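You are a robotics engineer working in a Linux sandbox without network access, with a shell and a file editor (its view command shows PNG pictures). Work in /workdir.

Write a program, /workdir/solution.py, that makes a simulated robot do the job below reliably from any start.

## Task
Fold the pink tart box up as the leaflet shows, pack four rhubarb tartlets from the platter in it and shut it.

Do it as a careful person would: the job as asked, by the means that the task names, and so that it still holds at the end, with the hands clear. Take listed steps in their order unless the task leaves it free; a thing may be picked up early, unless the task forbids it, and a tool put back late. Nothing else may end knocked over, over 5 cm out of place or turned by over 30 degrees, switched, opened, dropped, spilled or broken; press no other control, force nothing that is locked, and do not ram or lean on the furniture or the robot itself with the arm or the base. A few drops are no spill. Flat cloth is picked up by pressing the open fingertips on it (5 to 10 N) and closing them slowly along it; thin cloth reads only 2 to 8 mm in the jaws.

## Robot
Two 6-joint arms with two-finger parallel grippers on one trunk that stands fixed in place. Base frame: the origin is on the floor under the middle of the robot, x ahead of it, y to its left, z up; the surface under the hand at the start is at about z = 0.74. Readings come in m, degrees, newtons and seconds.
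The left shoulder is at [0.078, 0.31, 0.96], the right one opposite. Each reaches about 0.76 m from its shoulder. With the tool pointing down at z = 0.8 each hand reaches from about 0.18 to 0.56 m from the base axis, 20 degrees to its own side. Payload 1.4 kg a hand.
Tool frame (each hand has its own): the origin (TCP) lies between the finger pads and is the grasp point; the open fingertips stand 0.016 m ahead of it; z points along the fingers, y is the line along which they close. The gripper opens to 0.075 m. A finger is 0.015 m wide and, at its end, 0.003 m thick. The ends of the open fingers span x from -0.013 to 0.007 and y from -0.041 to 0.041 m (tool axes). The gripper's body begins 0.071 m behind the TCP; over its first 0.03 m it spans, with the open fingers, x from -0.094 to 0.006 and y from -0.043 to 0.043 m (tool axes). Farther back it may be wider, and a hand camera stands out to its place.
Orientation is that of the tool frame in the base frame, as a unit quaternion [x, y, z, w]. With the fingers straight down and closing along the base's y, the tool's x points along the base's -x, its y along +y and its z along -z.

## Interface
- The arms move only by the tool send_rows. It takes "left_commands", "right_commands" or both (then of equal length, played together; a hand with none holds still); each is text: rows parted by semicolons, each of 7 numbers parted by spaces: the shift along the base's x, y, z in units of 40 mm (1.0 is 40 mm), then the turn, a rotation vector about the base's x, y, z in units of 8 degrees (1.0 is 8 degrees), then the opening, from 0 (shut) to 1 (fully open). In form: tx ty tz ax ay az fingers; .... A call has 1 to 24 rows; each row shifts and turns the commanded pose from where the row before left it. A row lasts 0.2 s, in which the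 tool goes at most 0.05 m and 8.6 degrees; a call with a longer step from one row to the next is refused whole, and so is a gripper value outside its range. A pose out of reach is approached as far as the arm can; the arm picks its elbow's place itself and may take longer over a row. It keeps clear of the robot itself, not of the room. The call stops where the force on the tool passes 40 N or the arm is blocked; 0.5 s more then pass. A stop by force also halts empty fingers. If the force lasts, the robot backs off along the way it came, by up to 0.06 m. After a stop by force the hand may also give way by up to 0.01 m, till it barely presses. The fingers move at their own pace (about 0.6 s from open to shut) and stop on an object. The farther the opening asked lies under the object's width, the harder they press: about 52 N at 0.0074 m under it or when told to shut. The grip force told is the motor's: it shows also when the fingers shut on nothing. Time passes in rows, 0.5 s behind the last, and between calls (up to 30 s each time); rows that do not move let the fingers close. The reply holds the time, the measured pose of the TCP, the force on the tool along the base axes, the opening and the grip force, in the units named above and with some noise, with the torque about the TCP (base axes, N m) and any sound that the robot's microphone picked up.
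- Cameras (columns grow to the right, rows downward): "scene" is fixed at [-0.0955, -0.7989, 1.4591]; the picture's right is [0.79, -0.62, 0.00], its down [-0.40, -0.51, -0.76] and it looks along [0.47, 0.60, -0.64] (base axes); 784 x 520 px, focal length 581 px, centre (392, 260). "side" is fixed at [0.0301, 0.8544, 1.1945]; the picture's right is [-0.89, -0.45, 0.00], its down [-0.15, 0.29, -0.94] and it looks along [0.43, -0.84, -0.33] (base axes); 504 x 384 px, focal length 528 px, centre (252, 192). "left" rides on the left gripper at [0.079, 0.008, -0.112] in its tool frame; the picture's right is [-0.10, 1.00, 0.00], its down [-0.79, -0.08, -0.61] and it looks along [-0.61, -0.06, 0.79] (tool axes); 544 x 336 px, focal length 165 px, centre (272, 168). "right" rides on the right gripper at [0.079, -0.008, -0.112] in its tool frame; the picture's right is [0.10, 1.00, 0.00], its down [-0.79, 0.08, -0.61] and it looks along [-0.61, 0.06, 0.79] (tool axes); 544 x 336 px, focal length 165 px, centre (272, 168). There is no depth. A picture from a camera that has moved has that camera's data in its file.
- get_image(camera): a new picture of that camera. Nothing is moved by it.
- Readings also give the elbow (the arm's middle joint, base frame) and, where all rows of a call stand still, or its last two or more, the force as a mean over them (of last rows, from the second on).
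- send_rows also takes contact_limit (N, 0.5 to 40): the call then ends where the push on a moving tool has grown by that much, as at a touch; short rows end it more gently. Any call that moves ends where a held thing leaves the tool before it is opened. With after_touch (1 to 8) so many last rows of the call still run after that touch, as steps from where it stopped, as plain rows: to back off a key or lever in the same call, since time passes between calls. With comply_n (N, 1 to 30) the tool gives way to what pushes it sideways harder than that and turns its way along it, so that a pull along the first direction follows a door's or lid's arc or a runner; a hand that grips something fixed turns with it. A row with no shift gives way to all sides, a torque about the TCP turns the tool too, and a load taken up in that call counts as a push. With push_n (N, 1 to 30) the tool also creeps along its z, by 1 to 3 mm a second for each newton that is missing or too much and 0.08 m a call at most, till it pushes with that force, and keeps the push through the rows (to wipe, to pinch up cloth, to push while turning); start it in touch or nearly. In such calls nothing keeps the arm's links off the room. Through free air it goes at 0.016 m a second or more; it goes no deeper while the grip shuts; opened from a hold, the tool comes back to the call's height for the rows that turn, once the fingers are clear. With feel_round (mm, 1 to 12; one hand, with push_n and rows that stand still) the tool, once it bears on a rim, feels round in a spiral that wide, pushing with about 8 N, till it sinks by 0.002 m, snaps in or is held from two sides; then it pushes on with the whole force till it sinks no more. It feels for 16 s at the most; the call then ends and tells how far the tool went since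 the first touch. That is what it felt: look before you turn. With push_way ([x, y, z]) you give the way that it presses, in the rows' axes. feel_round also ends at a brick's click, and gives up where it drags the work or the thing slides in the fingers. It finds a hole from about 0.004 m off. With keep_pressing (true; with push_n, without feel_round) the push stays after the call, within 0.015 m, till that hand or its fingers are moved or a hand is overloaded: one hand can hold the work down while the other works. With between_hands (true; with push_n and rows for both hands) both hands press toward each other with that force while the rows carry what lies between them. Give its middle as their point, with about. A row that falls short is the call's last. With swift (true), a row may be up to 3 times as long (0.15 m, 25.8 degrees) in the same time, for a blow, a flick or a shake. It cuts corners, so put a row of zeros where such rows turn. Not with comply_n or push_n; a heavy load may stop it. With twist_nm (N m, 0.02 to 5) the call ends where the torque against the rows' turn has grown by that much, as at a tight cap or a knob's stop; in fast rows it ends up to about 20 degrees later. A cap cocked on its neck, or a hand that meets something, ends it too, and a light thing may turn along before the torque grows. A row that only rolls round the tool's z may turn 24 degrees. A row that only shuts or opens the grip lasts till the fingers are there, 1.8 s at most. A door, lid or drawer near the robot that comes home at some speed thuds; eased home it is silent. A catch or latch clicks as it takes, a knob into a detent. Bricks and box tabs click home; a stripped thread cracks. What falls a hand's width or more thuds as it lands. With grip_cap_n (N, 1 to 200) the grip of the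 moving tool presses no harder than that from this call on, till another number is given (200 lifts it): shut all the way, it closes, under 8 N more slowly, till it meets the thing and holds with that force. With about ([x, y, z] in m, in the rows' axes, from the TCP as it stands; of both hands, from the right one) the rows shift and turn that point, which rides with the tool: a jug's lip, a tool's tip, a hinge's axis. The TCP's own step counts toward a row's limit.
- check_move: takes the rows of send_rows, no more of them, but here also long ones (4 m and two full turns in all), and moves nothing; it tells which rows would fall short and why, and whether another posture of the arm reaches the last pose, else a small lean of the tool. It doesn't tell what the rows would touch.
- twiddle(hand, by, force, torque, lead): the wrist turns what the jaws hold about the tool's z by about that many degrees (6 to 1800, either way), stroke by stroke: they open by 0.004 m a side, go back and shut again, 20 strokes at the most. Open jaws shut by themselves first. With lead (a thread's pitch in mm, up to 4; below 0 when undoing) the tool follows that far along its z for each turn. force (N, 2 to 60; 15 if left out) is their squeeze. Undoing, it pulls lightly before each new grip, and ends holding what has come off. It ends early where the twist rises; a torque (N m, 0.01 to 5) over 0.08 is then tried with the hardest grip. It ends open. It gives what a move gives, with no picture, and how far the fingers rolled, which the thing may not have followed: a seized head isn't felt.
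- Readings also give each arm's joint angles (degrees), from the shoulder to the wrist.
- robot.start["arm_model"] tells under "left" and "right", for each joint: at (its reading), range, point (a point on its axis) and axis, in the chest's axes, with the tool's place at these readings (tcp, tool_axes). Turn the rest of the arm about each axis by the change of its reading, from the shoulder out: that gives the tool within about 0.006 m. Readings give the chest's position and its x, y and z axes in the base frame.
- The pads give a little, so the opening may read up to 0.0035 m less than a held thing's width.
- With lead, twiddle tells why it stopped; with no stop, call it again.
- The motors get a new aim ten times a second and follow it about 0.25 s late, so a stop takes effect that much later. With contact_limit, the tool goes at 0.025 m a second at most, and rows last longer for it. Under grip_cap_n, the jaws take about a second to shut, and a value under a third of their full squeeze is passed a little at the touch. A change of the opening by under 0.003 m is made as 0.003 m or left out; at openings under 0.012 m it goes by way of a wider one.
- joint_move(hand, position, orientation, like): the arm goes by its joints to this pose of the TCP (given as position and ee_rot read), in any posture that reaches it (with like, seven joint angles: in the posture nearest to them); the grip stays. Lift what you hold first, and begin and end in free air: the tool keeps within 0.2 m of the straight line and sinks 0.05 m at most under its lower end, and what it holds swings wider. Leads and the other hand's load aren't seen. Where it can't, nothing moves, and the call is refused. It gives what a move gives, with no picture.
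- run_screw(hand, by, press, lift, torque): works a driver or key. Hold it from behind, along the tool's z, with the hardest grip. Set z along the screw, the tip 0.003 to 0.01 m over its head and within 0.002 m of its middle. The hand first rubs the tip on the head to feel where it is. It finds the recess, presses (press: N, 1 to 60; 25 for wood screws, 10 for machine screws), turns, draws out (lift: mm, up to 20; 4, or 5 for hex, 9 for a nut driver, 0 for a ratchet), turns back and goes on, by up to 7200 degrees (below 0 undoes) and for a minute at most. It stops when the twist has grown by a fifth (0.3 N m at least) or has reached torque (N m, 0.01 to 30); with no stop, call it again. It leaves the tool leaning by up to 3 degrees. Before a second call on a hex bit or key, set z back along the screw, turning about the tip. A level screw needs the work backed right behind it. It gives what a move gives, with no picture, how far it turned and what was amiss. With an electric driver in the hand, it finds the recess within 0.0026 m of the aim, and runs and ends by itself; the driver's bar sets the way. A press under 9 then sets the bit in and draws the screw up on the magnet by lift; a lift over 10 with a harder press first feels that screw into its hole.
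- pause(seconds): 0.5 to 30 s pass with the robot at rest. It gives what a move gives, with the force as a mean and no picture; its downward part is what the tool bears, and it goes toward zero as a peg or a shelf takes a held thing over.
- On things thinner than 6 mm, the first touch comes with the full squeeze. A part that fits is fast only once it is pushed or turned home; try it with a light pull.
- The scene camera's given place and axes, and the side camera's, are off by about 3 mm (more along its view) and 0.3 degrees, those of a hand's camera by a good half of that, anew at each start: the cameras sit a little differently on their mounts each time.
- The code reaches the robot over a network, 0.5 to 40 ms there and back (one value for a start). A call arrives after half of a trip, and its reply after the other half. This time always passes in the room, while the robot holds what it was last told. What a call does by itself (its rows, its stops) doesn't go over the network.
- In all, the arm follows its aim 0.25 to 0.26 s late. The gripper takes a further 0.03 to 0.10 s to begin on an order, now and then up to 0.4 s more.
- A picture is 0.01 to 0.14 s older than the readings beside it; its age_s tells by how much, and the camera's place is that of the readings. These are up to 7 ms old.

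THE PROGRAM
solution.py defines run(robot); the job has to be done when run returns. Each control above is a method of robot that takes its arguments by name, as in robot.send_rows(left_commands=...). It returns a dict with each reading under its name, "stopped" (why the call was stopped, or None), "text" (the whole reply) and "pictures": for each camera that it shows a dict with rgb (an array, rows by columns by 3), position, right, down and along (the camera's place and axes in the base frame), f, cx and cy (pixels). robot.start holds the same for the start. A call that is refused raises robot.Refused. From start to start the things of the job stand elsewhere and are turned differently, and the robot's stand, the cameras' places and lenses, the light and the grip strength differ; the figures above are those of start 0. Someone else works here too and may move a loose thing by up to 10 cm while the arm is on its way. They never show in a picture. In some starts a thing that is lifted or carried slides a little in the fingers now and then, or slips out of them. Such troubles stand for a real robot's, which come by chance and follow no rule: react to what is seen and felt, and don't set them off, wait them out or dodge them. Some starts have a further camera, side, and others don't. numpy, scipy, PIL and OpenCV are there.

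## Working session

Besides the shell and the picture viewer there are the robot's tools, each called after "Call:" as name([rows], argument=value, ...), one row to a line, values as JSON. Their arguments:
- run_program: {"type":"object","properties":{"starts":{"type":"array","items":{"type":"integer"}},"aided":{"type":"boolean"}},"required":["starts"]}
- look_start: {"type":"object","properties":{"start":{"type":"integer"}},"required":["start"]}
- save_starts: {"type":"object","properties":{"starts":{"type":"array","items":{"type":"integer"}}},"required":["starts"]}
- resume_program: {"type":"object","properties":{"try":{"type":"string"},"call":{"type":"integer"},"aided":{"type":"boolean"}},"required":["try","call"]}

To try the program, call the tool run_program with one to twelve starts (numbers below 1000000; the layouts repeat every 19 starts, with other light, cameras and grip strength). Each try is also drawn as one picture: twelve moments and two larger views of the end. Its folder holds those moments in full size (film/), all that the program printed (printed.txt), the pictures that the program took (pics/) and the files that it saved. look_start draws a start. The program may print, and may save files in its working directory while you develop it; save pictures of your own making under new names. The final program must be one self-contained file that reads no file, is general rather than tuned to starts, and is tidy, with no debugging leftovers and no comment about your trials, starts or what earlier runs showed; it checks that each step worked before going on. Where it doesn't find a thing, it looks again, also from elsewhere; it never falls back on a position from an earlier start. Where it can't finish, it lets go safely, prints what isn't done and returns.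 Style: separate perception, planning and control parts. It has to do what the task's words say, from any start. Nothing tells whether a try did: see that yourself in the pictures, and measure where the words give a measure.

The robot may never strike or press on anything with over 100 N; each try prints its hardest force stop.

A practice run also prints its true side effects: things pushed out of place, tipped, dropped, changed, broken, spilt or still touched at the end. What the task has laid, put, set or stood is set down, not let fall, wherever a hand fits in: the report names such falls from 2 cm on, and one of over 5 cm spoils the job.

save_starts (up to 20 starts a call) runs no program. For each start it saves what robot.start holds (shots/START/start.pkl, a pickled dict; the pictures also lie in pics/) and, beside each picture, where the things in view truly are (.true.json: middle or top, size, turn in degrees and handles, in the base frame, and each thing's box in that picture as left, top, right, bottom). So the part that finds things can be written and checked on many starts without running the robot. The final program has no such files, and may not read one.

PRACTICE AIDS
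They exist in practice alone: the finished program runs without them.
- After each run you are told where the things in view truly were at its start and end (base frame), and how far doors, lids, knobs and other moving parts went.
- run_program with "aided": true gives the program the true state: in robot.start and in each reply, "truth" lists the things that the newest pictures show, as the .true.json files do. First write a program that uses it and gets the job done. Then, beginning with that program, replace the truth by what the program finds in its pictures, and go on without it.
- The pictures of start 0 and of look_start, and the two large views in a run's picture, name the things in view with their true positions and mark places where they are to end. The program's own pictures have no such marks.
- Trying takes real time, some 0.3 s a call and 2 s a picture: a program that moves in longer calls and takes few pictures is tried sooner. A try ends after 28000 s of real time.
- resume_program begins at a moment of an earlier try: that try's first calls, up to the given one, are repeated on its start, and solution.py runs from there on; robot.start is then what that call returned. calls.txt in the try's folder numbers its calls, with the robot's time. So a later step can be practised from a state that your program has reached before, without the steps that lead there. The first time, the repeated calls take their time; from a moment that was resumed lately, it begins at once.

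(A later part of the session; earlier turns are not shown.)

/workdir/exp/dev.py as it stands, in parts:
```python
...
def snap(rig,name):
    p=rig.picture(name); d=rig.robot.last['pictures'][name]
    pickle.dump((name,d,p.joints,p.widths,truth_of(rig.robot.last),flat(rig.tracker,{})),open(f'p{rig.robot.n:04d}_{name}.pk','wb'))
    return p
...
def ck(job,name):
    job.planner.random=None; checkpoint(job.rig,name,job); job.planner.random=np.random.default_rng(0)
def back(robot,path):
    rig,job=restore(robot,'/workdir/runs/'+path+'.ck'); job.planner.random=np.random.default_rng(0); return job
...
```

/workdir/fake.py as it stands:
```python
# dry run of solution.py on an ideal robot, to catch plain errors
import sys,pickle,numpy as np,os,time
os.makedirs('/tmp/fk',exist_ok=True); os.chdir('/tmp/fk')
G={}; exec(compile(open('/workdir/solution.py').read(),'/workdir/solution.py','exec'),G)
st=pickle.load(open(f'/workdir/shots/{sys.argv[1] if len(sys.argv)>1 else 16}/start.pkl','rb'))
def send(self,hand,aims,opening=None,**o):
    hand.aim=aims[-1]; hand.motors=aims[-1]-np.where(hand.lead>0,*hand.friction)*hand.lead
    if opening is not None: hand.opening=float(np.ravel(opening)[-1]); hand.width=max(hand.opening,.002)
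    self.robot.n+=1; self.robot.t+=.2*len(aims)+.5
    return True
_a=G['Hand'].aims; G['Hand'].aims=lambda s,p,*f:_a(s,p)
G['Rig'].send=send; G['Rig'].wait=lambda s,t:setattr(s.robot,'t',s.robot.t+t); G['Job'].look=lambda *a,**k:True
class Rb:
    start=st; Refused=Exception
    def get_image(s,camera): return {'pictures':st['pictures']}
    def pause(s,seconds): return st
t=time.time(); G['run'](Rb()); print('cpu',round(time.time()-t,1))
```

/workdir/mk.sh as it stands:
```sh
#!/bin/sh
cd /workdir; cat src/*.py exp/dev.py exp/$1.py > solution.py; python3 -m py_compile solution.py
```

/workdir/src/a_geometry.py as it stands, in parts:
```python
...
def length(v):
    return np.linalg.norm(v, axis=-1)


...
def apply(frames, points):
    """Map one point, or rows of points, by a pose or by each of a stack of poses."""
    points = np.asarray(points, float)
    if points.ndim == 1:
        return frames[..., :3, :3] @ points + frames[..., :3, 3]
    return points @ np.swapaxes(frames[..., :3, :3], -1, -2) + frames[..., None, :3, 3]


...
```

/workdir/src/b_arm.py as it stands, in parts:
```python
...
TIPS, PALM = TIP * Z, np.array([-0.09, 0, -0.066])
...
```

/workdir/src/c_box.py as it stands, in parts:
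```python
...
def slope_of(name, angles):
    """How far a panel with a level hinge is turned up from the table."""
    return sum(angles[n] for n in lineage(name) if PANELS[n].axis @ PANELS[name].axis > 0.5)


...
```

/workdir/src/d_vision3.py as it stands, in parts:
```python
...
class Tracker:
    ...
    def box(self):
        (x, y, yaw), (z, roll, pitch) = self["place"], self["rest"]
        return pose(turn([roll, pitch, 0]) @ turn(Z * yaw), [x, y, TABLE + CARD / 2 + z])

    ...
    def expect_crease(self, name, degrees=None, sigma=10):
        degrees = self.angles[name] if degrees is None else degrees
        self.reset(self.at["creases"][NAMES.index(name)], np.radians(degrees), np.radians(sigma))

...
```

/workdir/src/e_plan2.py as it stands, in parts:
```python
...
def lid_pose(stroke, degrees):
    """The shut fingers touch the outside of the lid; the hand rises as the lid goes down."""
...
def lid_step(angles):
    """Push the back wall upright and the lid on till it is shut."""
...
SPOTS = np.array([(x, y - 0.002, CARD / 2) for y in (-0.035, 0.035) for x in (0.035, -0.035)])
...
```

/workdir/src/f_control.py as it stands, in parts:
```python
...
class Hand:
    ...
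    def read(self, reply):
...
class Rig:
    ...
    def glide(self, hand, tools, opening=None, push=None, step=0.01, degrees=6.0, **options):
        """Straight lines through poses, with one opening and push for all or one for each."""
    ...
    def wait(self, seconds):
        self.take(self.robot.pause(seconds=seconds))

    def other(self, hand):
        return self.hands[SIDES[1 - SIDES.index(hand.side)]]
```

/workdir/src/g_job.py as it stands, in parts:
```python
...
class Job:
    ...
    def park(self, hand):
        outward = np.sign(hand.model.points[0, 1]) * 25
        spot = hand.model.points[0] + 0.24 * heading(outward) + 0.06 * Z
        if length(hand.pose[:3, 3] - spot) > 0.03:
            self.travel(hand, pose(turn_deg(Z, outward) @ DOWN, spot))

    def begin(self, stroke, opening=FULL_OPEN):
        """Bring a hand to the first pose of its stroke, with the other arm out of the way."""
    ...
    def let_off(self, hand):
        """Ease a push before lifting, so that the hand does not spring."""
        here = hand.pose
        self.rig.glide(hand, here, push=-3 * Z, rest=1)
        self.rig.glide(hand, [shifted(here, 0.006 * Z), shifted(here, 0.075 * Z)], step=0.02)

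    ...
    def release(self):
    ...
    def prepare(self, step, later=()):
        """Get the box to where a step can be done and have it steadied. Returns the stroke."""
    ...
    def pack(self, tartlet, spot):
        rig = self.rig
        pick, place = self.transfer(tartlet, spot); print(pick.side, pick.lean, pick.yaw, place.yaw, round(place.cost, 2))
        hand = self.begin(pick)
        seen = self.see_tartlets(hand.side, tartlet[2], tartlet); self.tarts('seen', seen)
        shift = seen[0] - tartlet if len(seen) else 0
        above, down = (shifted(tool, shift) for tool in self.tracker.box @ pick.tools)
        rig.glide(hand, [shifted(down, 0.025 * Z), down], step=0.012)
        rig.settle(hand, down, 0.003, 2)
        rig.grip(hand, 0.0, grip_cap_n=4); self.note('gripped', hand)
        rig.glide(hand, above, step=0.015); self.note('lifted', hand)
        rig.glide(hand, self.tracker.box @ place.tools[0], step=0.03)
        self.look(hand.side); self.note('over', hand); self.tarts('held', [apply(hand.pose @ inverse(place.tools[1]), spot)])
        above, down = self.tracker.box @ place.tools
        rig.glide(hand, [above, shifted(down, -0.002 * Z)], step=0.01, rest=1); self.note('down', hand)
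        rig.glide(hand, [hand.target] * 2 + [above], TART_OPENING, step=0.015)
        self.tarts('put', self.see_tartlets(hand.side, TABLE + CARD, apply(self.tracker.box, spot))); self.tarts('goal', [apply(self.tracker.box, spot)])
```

Call:
resume_program(try="runs/076_start16", call=404, aided=true)

```text
start 16: the program ran to its end; ended at 858 s after 68 calls; force stops 0; side effects: tartlet was dropped, not set down; rhubarb tartlet was let fall 5 cm into its place; picture: runs/079_start16/film.png
truly, at the start (base frame, m): pink tart box middle [0.365, -0.046, 0.741], turned -169.0 degrees; rhubarb tartlet middle [0.386, 0.232, 0.76], turned -79.0 degrees; pink tart box inside top [0.365, -0.047, 0.743], turned -169.0 degrees; rhubarb tartlet middle [0.37, 0.319, 0.76], turned -42.0 degrees; rhubarb tartlet middle [0.294, 0.215, 0.76], turned -5.0 degrees; rhubarb tartlet middle [0.278, 0.302, 0.76], turned 32.0 degrees; pink tart box right front ear middle [0.233, 0.049, 0.741], turned to -0.0 degrees (shut 90.0, open 0.0); pink tart box front wall middle [0.343, 0.069, 0.741], turned to -0.0 degrees (shut 90.0, open 0.0); pink tart box wall top middle [0.338, 0.097, 0.741], turned to -0.0 degrees (shut 90.0, open 0.0); pink tart box inner wall middle [0.333, 0.124, 0.741], turned to 0.0 degrees (shut 90.0, open 0.0); pink tart box right side middle [0.255, -0.066, 0.741], turned to 0.0 degrees (shut 90.0, open 0.0); platter middle [0.332, 0.267, 0.744], turned 101.0 degrees; pink tart box left front ear middle [0.453, 0.09, 0.741], turned to -0.0 degrees (shut 90.0, open 0.0); pink tart box left side middle [0.474, -0.025, 0.741], turned to 0.0 degrees (shut 90.0, open 0.0); pink tart box right back ear middle [0.276, -0.18, 0.741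], turned to 0.0 degrees (shut 90.0, open 0.0); pink tart box back wall middle [0.386, -0.161, 0.741], turned to -0.0 degrees (shut 90.0, open 0.0)
truly, at the end (base frame, m): pink tart box middle [0.413, -0.16, 0.741], turned -164.0 degrees; rhubarb tartlet middle [0.463, -0.186, 0.755], turned -43.0 degrees; pink tart box inside top [0.413, -0.161, 0.743], turned -164.0 degrees; rhubarb tartlet middle [0.39, -0.205, 0.755], turned -79.0 degrees; rhubarb tartlet middle [0.435, -0.119, 0.755], turned -5.0 degrees; rhubarb tartlet middle [0.298, 0.029, 0.752], turned 72.0 degrees; pink tart box wall top middle [0.388, -0.075, 0.792], turned to 84.2 degrees (shut 90.0, open 0.0); pink tart box left side middle [0.496, -0.136, 0.767], turned to 89.6 degrees (shut 90.0, open 0.0); pink tart box inner wall middle [0.389, -0.078, 0.768], turned to 95.0 degrees (shut 90.0, open 0.0); pink tart box right front ear middle [0.333, -0.09, 0.767], turned to 89.6 degrees (shut 90.0, open 0.0); pink tart box front wall middle [0.387, -0.071, 0.767], turned to 89.5 degrees (shut 90.0, open 0.0); pink tart box left back ear middle [0.493, -0.228, 0.767], turned to 91.2 degrees (shut 90.0, open 0.0); pink tart box right side middle [0.329, -0.184, 0.767], turned to 89.2 degrees (shut 90.0, open 0.0); pink tart box back wall middle [0.443, -0.267, 0.758], turned to 40.0 degrees (shut 90.0, open 0.0); pink tart box right back ear middle [0.38, -0.26, 0.767], turned to 91.0 degrees (shut 90.0, open 0.0); pink tart box left lid wing middle [0.539, -0.304, 0.855], turned to 89.7 degrees (shut 90.0, open 0.0)
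truly, parts that move: pink tart box right front ear turns from 90 (shut) to 0 (open) degrees: -0 at the start, -0 to 89.6 on the way, 89.6 at the end; pink tart box front wall turns from 90 (shut) to 0 (open) degrees: -0 at the start, -0 to 90 on the way, 89.5 at the end; pink tart box wall top turns from 90 (shut) to 0 (open) degrees: -0 at the start, -0 to 86 on the way, 84.2 at the end; pink tart box inner wall turns from 90 (shut) to 0 (open) degrees: 0 at the start, 0 to 95 on the way, 95 at the end; pink tart box right side turns from 90 (shut) to 0 (open) degrees: 0 at the start, 0 to 89.2 on the way, 89.2 at the end; pink tart box left front ear turns from 90 (shut) to 0 (open) degrees: -0 at the start, -0 to -0 on the way, -0 at the end; pink tart box left side turns from 90 (shut) to 0 (open) degrees: 0 at the start, 0 to 89.6 on the way, 89.6 at the end; pink tart box right back ear turns from 90 (shut) to 0 (open) degrees: 0 at the start, 0 to 91.1 on the way, 91 at the end
L0.2 L0.5 411 held 13,88,30 t-0.0 w8.7 F-1,0,5 g59 b0,-1,1 in=95
right 0 60 70
L0.1 415 100 -55,-80,193 t43.2 w0.0 F1,-1,-1 g45 b1,0,1 lid=9
417 116 -53,-38,180 t36.4 w0.0 F-2,-2,0 g46 b1,0,1 lid=26
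420 40 -55,-256,99 t54.3 w0.0 F-1,2,1 g45 b1,0,1 lid=10
L0.4 L0.3 CHECKPOINT up call 425 t 768.3
left 34 -45 -45 -0.14
seen 4 -1,1,0; 431 gripped 92,466,16 t-0.6 w47.8 F3,0,0 g3 b-1,0,0 bk=40
432 lifted 94,466,71 t-0.5 w47.6 F0,0,-3 g3 b-1,0,0
L0.2 434 over 35,-31,70 t0.2 w47.6 F-3,5,0 g3 b-6,4,2 top=84
held 1 4,5,0; 435 down 40,-40,11 t-0.1 w47.6 F-1,2,0 g3 b-6,4,2
put 1 -61,63,0; goal 1 5,3,0; left 34 -105 -105 0.22
seen 2 -3,0,0; 441 gripped 68,383,19 t-0.2 w47.8 F0,1,3 g3 b-6,4,2
442 lifted 67,384,70 t-1.0 w47.8 F0,0,-2 g3 b-6,4,2
L0.1 444 over -29,-47,81 t0.5 w47.8 F-3,4,0 g3 b1,1,1
held 1 4,3,1; 445 down -36,-43,16 t0.1 w47.8 F0,0,0 g3 b1,1,1
put 2 2,-1,0; goal 1 5,1,0; right 34 45 45 -0.14
seen 2 2,2,0; 456 gripped -6,399,23 t0.1 w49.0 F-2,-4,1 g2 b1,1,1
457 lifted -10,395,62 t-0.0 w45.8 F0,-1,-2 g5 b1,1,1
L0.5 459 over 36,36,71 t0.5 w45.8 F-2,0,-1 g5 b0,-1,0
held 1 2,-2,-2; 460 down 39,39,16 t-0.3 w45.8 F-1,-1,4 g5 b1,-1,0
put 2 3,3,0; goal 1 1,-1,0; left 12 -75 -45 -0.3
seen 1 -1,1,0; 466 gripped -3,473,14 t-0.6 w48.4 F0,0,2 g11 b1,-1,0
467 lifted -2,474,70 t-0.3 w47.0 F0,-1,-3 g4 b1,-1,0
   ! 468 left hand out of reach, approa row 12 (row 12: the arm would meet the other arm; short by 0
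L0.2 469 over -28,154,70 t1.2 w47.0 F-3,5,-1 g3 b0,1,0
held 1 2,1,4;    ! 470 left hand out of reach, approa row 1 (row 1: the arm would meet the other arm; short by 0.0
470 down -29,153,71 t1.2 w47.0 F-3,4,0 g3 b0,1,0
   ! 471 left hand out of reach, approa row 3 (row 3: the arm would meet the other arm; short by 0.0
put 1 5,-1,0; goal 1 23,-66,0; CHECKPOINT packed call 472 t 857.6
```

```bash
cd /workdir; python3 - <<'E'
s=open('src/g_job.py').read()
s=s.replace("        hand = self.begin(pick)\n","        self.park(rig.other(rig.hands[pick.side]))\n        hand = self.begin(pick)\n")
open('src/g_job.py','w').write(s)
E
cat > exp/e30.py <<'E'
def run(robot):
    job=back(robot,'079_start16/up'); A=lambda: job.tracker.angles; rig=job.rig
    T=[(0.37,0.319),(0.386,0.232),(0.294,0.215),(0.278,0.302)]
    job.tracker.expect_crease('back',40,1)
    n=job.note; job.note=lambda t,h,*a: n(t,h) if t=='gripped' else 0
    for t,sp in zip(T,SPOTS):
        job.pack(np.r_[t,.748],sp)
    del job.note
    ck(job,'packed')
    s=job.prepare(lid_step(A())); print(s.side,s.yaw,s.lean,s.roll)
    hand=job.begin(s,0.0); job.look(hand.side); box=job.tracker.box
    a=slope_of('lid',A())-3
    for b in (100,116,135,150,160,170,180):
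        rig.glide(hand,[box@lid_pose(s,x) for x in np.linspace(a,b,2+int((b-a)/5))],step=0.02,rest=1); a=b
        snap(rig,'side'); job.note(str(b),hand,round(1e3*length(apply(hand.pose,TIPS)-apply(hand.target,TIPS))))
        if b==116: job.release(); job.park(rig.other(hand)); job.stroke=s; ck(job,'half')
    rig.glide(hand,hand.target,push=-8*Z,rest=3); snap(rig,'side'); job.note('press',hand)
    job.let_off(hand); rig.wait(3); snap(rig,'side'); job.note('off',hand)
E
./mk.sh e30; python3 fake.py | tail -4
```

```text
484 180 -56,53,53 t18.9 w2.0 F1,-2,-2 g0 b 2
486 press -56,53,53 t18.9 w2.0 F1,-2,-2 g0 b
489 off -55,54,128 t18.9 w2.0 F1,-2,-2 g0 b
cpu 2.4
```

Call:
resume_program(try="runs/079_start16", call=425, aided=true)

```text
start 16: the program ran to its end; ended at 914 s after 79 calls; force stops 0; side effects: pie box lid is still touched; picture: runs/080_start16/film.png
truly, at the start (base frame, m): pink tart box middle [0.365, -0.046, 0.741], turned -169.0 degrees; rhubarb tartlet middle [0.386, 0.232, 0.76], turned -79.0 degrees; pink tart box inside top [0.365, -0.047, 0.743], turned -169.0 degrees; rhubarb tartlet middle [0.37, 0.319, 0.76], turned -42.0 degrees; rhubarb tartlet middle [0.294, 0.215, 0.76], turned -5.0 degrees; rhubarb tartlet middle [0.278, 0.302, 0.76], turned 32.0 degrees; pink tart box right front ear middle [0.233, 0.049, 0.741], turned to -0.0 degrees (shut 90.0, open 0.0); pink tart box front wall middle [0.343, 0.069, 0.741], turned to -0.0 degrees (shut 90.0, open 0.0); pink tart box wall top middle [0.338, 0.097, 0.741], turned to -0.0 degrees (shut 90.0, open 0.0); pink tart box inner wall middle [0.333, 0.124, 0.741], turned to 0.0 degrees (shut 90.0, open 0.0); pink tart box right side middle [0.255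, -0.066, 0.741], turned to 0.0 degrees (shut 90.0, open 0.0); platter middle [0.332, 0.267, 0.744], turned 101.0 degrees; pink tart box left front ear middle [0.453, 0.09, 0.741], turned to -0.0 degrees (shut 90.0, open 0.0); pink tart box left side middle [0.474, -0.025, 0.741], turned to 0.0 degrees (shut 90.0, open 0.0); pink tart box right back ear middle [0.276, -0.18, 0.741], turned to 0.0 degrees (shut 90.0, open 0.0); pink tart box back wall middle [0.386, -0.161, 0.741], turned to -0.0 degrees (shut 90.0, open 0.0)
truly, at the end (base frame, m): pink tart box middle [0.412, -0.151, 0.741], turned -175.0 degrees; rhubarb tartlet middle [0.458, -0.183, 0.755], turned -49.0 degrees; pink tart box inside top [0.412, -0.153, 0.743], turned -175.0 degrees; rhubarb tartlet middle [0.382, -0.193, 0.755], turned -89.0 degrees; rhubarb tartlet middle [0.44, -0.115, 0.755], turned -15.0 degrees; rhubarb tartlet middle [0.381, -0.12, 0.755], turned 52.0 degrees; pink tart box right lid wing middle [0.332, -0.166, 0.816], turned to 90.9 degrees (shut 90.0, open 0.0); pink tart box lid flap middle [0.407, -0.088, 0.852], turned to 100.3 degrees (shut 90.0, open 0.0); pink tart box lid middle [0.414, -0.171, 0.831], turned to 68.3 degrees (shut 90.0, open 0.0); pink tart box right side middle [0.326, -0.159, 0.767], turned to 89.5 degrees (shut 90.0, open 0.0); pink tart box wall top middle [0.404, -0.063, 0.792], turned to 81.8 degrees (shut 90.0, open 0.0); pink tart box inner wall middle [0.405, -0.067, 0.768], turned to 97.3 degrees (shut 90.0, open 0.0); pink tart box front wall middle [0.404, -0.059, 0.767], turned to 89.5 degrees (shut 90.0, open 0.0); pink tart box right back ear middle [0.362, -0.244, 0.767], turned to 89.2 degrees (shut 90.0, open 0.0); pink tart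 box left lid wing middle [0.495, -0.151, 0.816], turned to 89.7 degrees (shut 90.0, open 0.0); pink tart box back wall middle [0.421, -0.245, 0.767], turned to 84.2 degrees (shut 90.0, open 0.0)
truly, parts that move: pink tart box right front ear turns from 90 (shut) to 0 (open) degrees: -0 at the start, -0 to 89.9 on the way, 89.9 at the end; pink tart box front wall turns from 90 (shut) to 0 (open) degrees: -0 at the start, -0 to 90.4 on the way, 89.5 at the end; pink tart box wall top turns from 90 (shut) to 0 (open) degrees: -0 at the start, -0 to 86 on the way, 81.8 at the end; pink tart box inner wall turns from 90 (shut) to 0 (open) degrees: 0 at the start, 0 to 97.3 on the way, 97.3 at the end; pink tart box right side turns from 90 (shut) to 0 (open) degrees: 0 at the start, 0 to 89.5 on the way, 89.5 at the end; pink tart box left front ear turns from 90 (shut) to 0 (open) degrees: -0 at the start, -0 to -0 on the way, -0 at the end; pink tart box left side turns from 90 (shut) to 0 (open) degrees: 0 at the start, 0 to 89.6 on the way, 89.6 at the end; pink tart box right back ear turns from 90 (shut) to 0 (open) degrees: 0 at the start, 0 to 91.1 on the way, 89.2 at the end
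left 34 -45 -45 -0.14
seen 4 -1,1,0; 432 gripped 91,466,16 t-0.6 w47.6 F1,1,-1 g2 b-1,0,0 bk=40 top=84
L0.0 held 1 -6,19,-24; put 1 -50,48,0; goal 1 6,4,0; left 34 -105 -105 0.22
seen 2 -1,-1,0; 442 gripped 87,378,17 t-0.0 w47.8 F1,0,3 g3 b-3,3,-1
L0.2 held 1 5,2,2;    ! 447 stopped row 9 (left hand): the arm was blocked; the commanded pose i
put 2 2,-2,0; goal 1 6,1,0; right 34 45 45 -0.14
seen 2 2,3,0; 456 gripped -9,398,19 t-0.2 w49.3 F0,-3,1 g2 b2,1,0
L0.5 held 1 4,2,1; put 2 2,2,0; goal 1 0,-1,0; left 12 -75 -45 -0.3
seen 1 0,1,0; 469 gripped -6,476,16 t1.4 w48.1 F0,-1,4 g9 b1,0,1
L0.1 held 1 -8,18,-16; put 3 -9,14,0; goal 1 3,1,0; CHECKPOINT packed call 475 t 869.9
L0.4 479 held 1,90,15 t1.4 w8.7 F0,1,1 g59 b-2,5,0 in=97
right 0 60 70
L0.2 483 100 -57,-80,195 t43.4 w0.0 F0,0,-2 g34 b0,0,1 lid=17 4
485 116 -48,-66,186 t36.2 w0.0 F-2,-8,3 g35 b2,1,1 32
L0.3 CHECKPOINT half call 488 t 895.4
490 135 -59,-13,152 t28.6 w0.0 F-2,-2,0 g35 b-1,2,0 flap=101 lid=41 top=82 bk=90 5
492 150 -62,11,124 t22.6 w0.0 F-2,-2,0 g34 b-1,2,0 lid=57 4
494 160 -64,22,101 t18.5 w0.0 F-1,-2,1 g34 b-1,2,0 lid=68 4
496 170 -65,31,77 t18.9 w0.0 F1,0,2 g34 b-1,2,0 lid=80 3
498 180 -66,35,53 t18.9 w0.0 F-1,-1,2 g35 b-1,2,0 lid=90 2
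500 press -72,31,49 t17.5 w0.0 F1,0,2 g34 b-2,2,0 lid=92
504 off -73,31,124 t17.5 w0.0 F0,0,-2 g35 b-2,2,0 lid=68 NB=89 bk=84
```

```bash
cd /workdir
cat exp/e21.py exp/e24.py; ls exp; grep -l raise_panel exp/*.py; cat exp/e20.py
```

```text
def run(robot):
    job=back(robot,'052_start16/sides'); A=lambda: job.tracker.angles
    job.flatten(job.prepare(flatten_step(A(),'flap',174)))
    E=['near back ear','far back ear','far front ear','near front ear']
    for k,n in enumerate(E):
        job.fold_ear(job.prepare(ear_step(A(),n),(ear_step(A(),m) for m in E[k+1:])))
    job.release(); ck(job,'ears'); print(short(A()))
    job.roll_front(job.prepare(front_step(A()))); job.release(); ck(job,'rolled')
def run(robot):
    job=back(robot,'048_start16/ears'); A=lambda: job.tracker.angles; rig=job.rig
    job.lift_front(job.prepare(lift_step(A()))); job.release(); ck(job,'lifted')
    job.roll_in(job.prepare(roll_step(A()))); job.release(); ck(job,'rolled')
ctl0.py
dev.py
e1.py
e10.py
e11.py
e12.py
e13.py
e14.py
e15.py
e16.py
e17.py
e18.py
e19.py
e2.py
e20.py
e21.py
e22.py
e23.py
e24.py
e25.py
e26.py
e27.py
e28.py
e29.py
e3.py
e30.py
e4.py
e5.py
e6.py
e7.py
e8.py
e9.py
exp/e13.py
def run(robot):
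    job=back(robot,'031_start16/flap'); rig=job.rig
    for name,r0,r1 in (('far',.62,.75),):
        stroke = job.planner.choose(flatten_strokes(name))
        d=stroke.panel.depth; inner=np.array([-.048,CARD/2])
        outers=[inner + FULL_OPEN * heading(4)[:2], inner + FULL_OPEN * heading(14)[:2]]+[on_face(a,d*np.interp(a,(90,145),(.55,.62))) for a in (90,105,120,132,144)]
        way,widths=zip(*[span_pose(stroke,inner,o) for o in outers]); way=np.array(way)
        hand = job.begin(stroke)
        job.look(hand.side)
        job.press(hand, job.tracker.box @ way[0], 24)
        fine(job,'0',hand,name,stroke)
        box = job.tracker.box
        box = shifted(box, apply(hand.pose, TIP * Z) - apply(box @ way[0], TIP * Z))
        for t in (5,10,20,30,60):
            for part in (slice(1,None),slice(-3,0,-1)):
                rig.glide(hand, box @ way[part], widths[part], -24 * Z, degrees=8, rest=1)
                if part.start==1:
                    for _ in range(max(1,t//30)): rig.robot.pause(seconds=min(t,30))
                snap(rig, hand.side); fine(job,str(t),hand,name,stroke)
        job.let_off(hand)
        for _ in range(2):
            rig.robot.pause(seconds=20); snap(rig, hand.side); fine(job,'later',hand,name,stroke)
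```

```bash
cd /workdir && ls && wc -l src/*.py exp/dev.py && cat mk.sh
```

```text
__pycache__
cal16.pkl
exp
fake.py
fits.pkl
lib.py
mk.sh
pics
runs
shots
show.py
solution.py
src
start0
t1.py
t10.py
t11.py
t12.py
t13.py
t14.py
t15.py
t16.py
t17.py
t18.py
t2.py
t20.py
t21.py
t22.py
t23.py
t3.py
t4.py
t5.py
t6.py
t7.py
t8.py
t9.py
t_dim.py
t_kin.py
true_poses.pkl
v
vp.py
   83 src/a_geometry.py
  132 src/b_arm.py
  100 src/c_box.py
   54 src/d_vision.py
   79 src/d_vision2.py
  170 src/d_vision3.py
   54 src/d_vision4.py
  263 src/e_plan.py
  293 src/e_plan2.py
  216 src/f_control.py
  396 src/g_job.py
  104 exp/dev.py
 1944 total
#!/bin/sh
cd /workdir; cat src/*.py exp/dev.py exp/$1.py > solution.py; python3 -m py_compile solution.py
```

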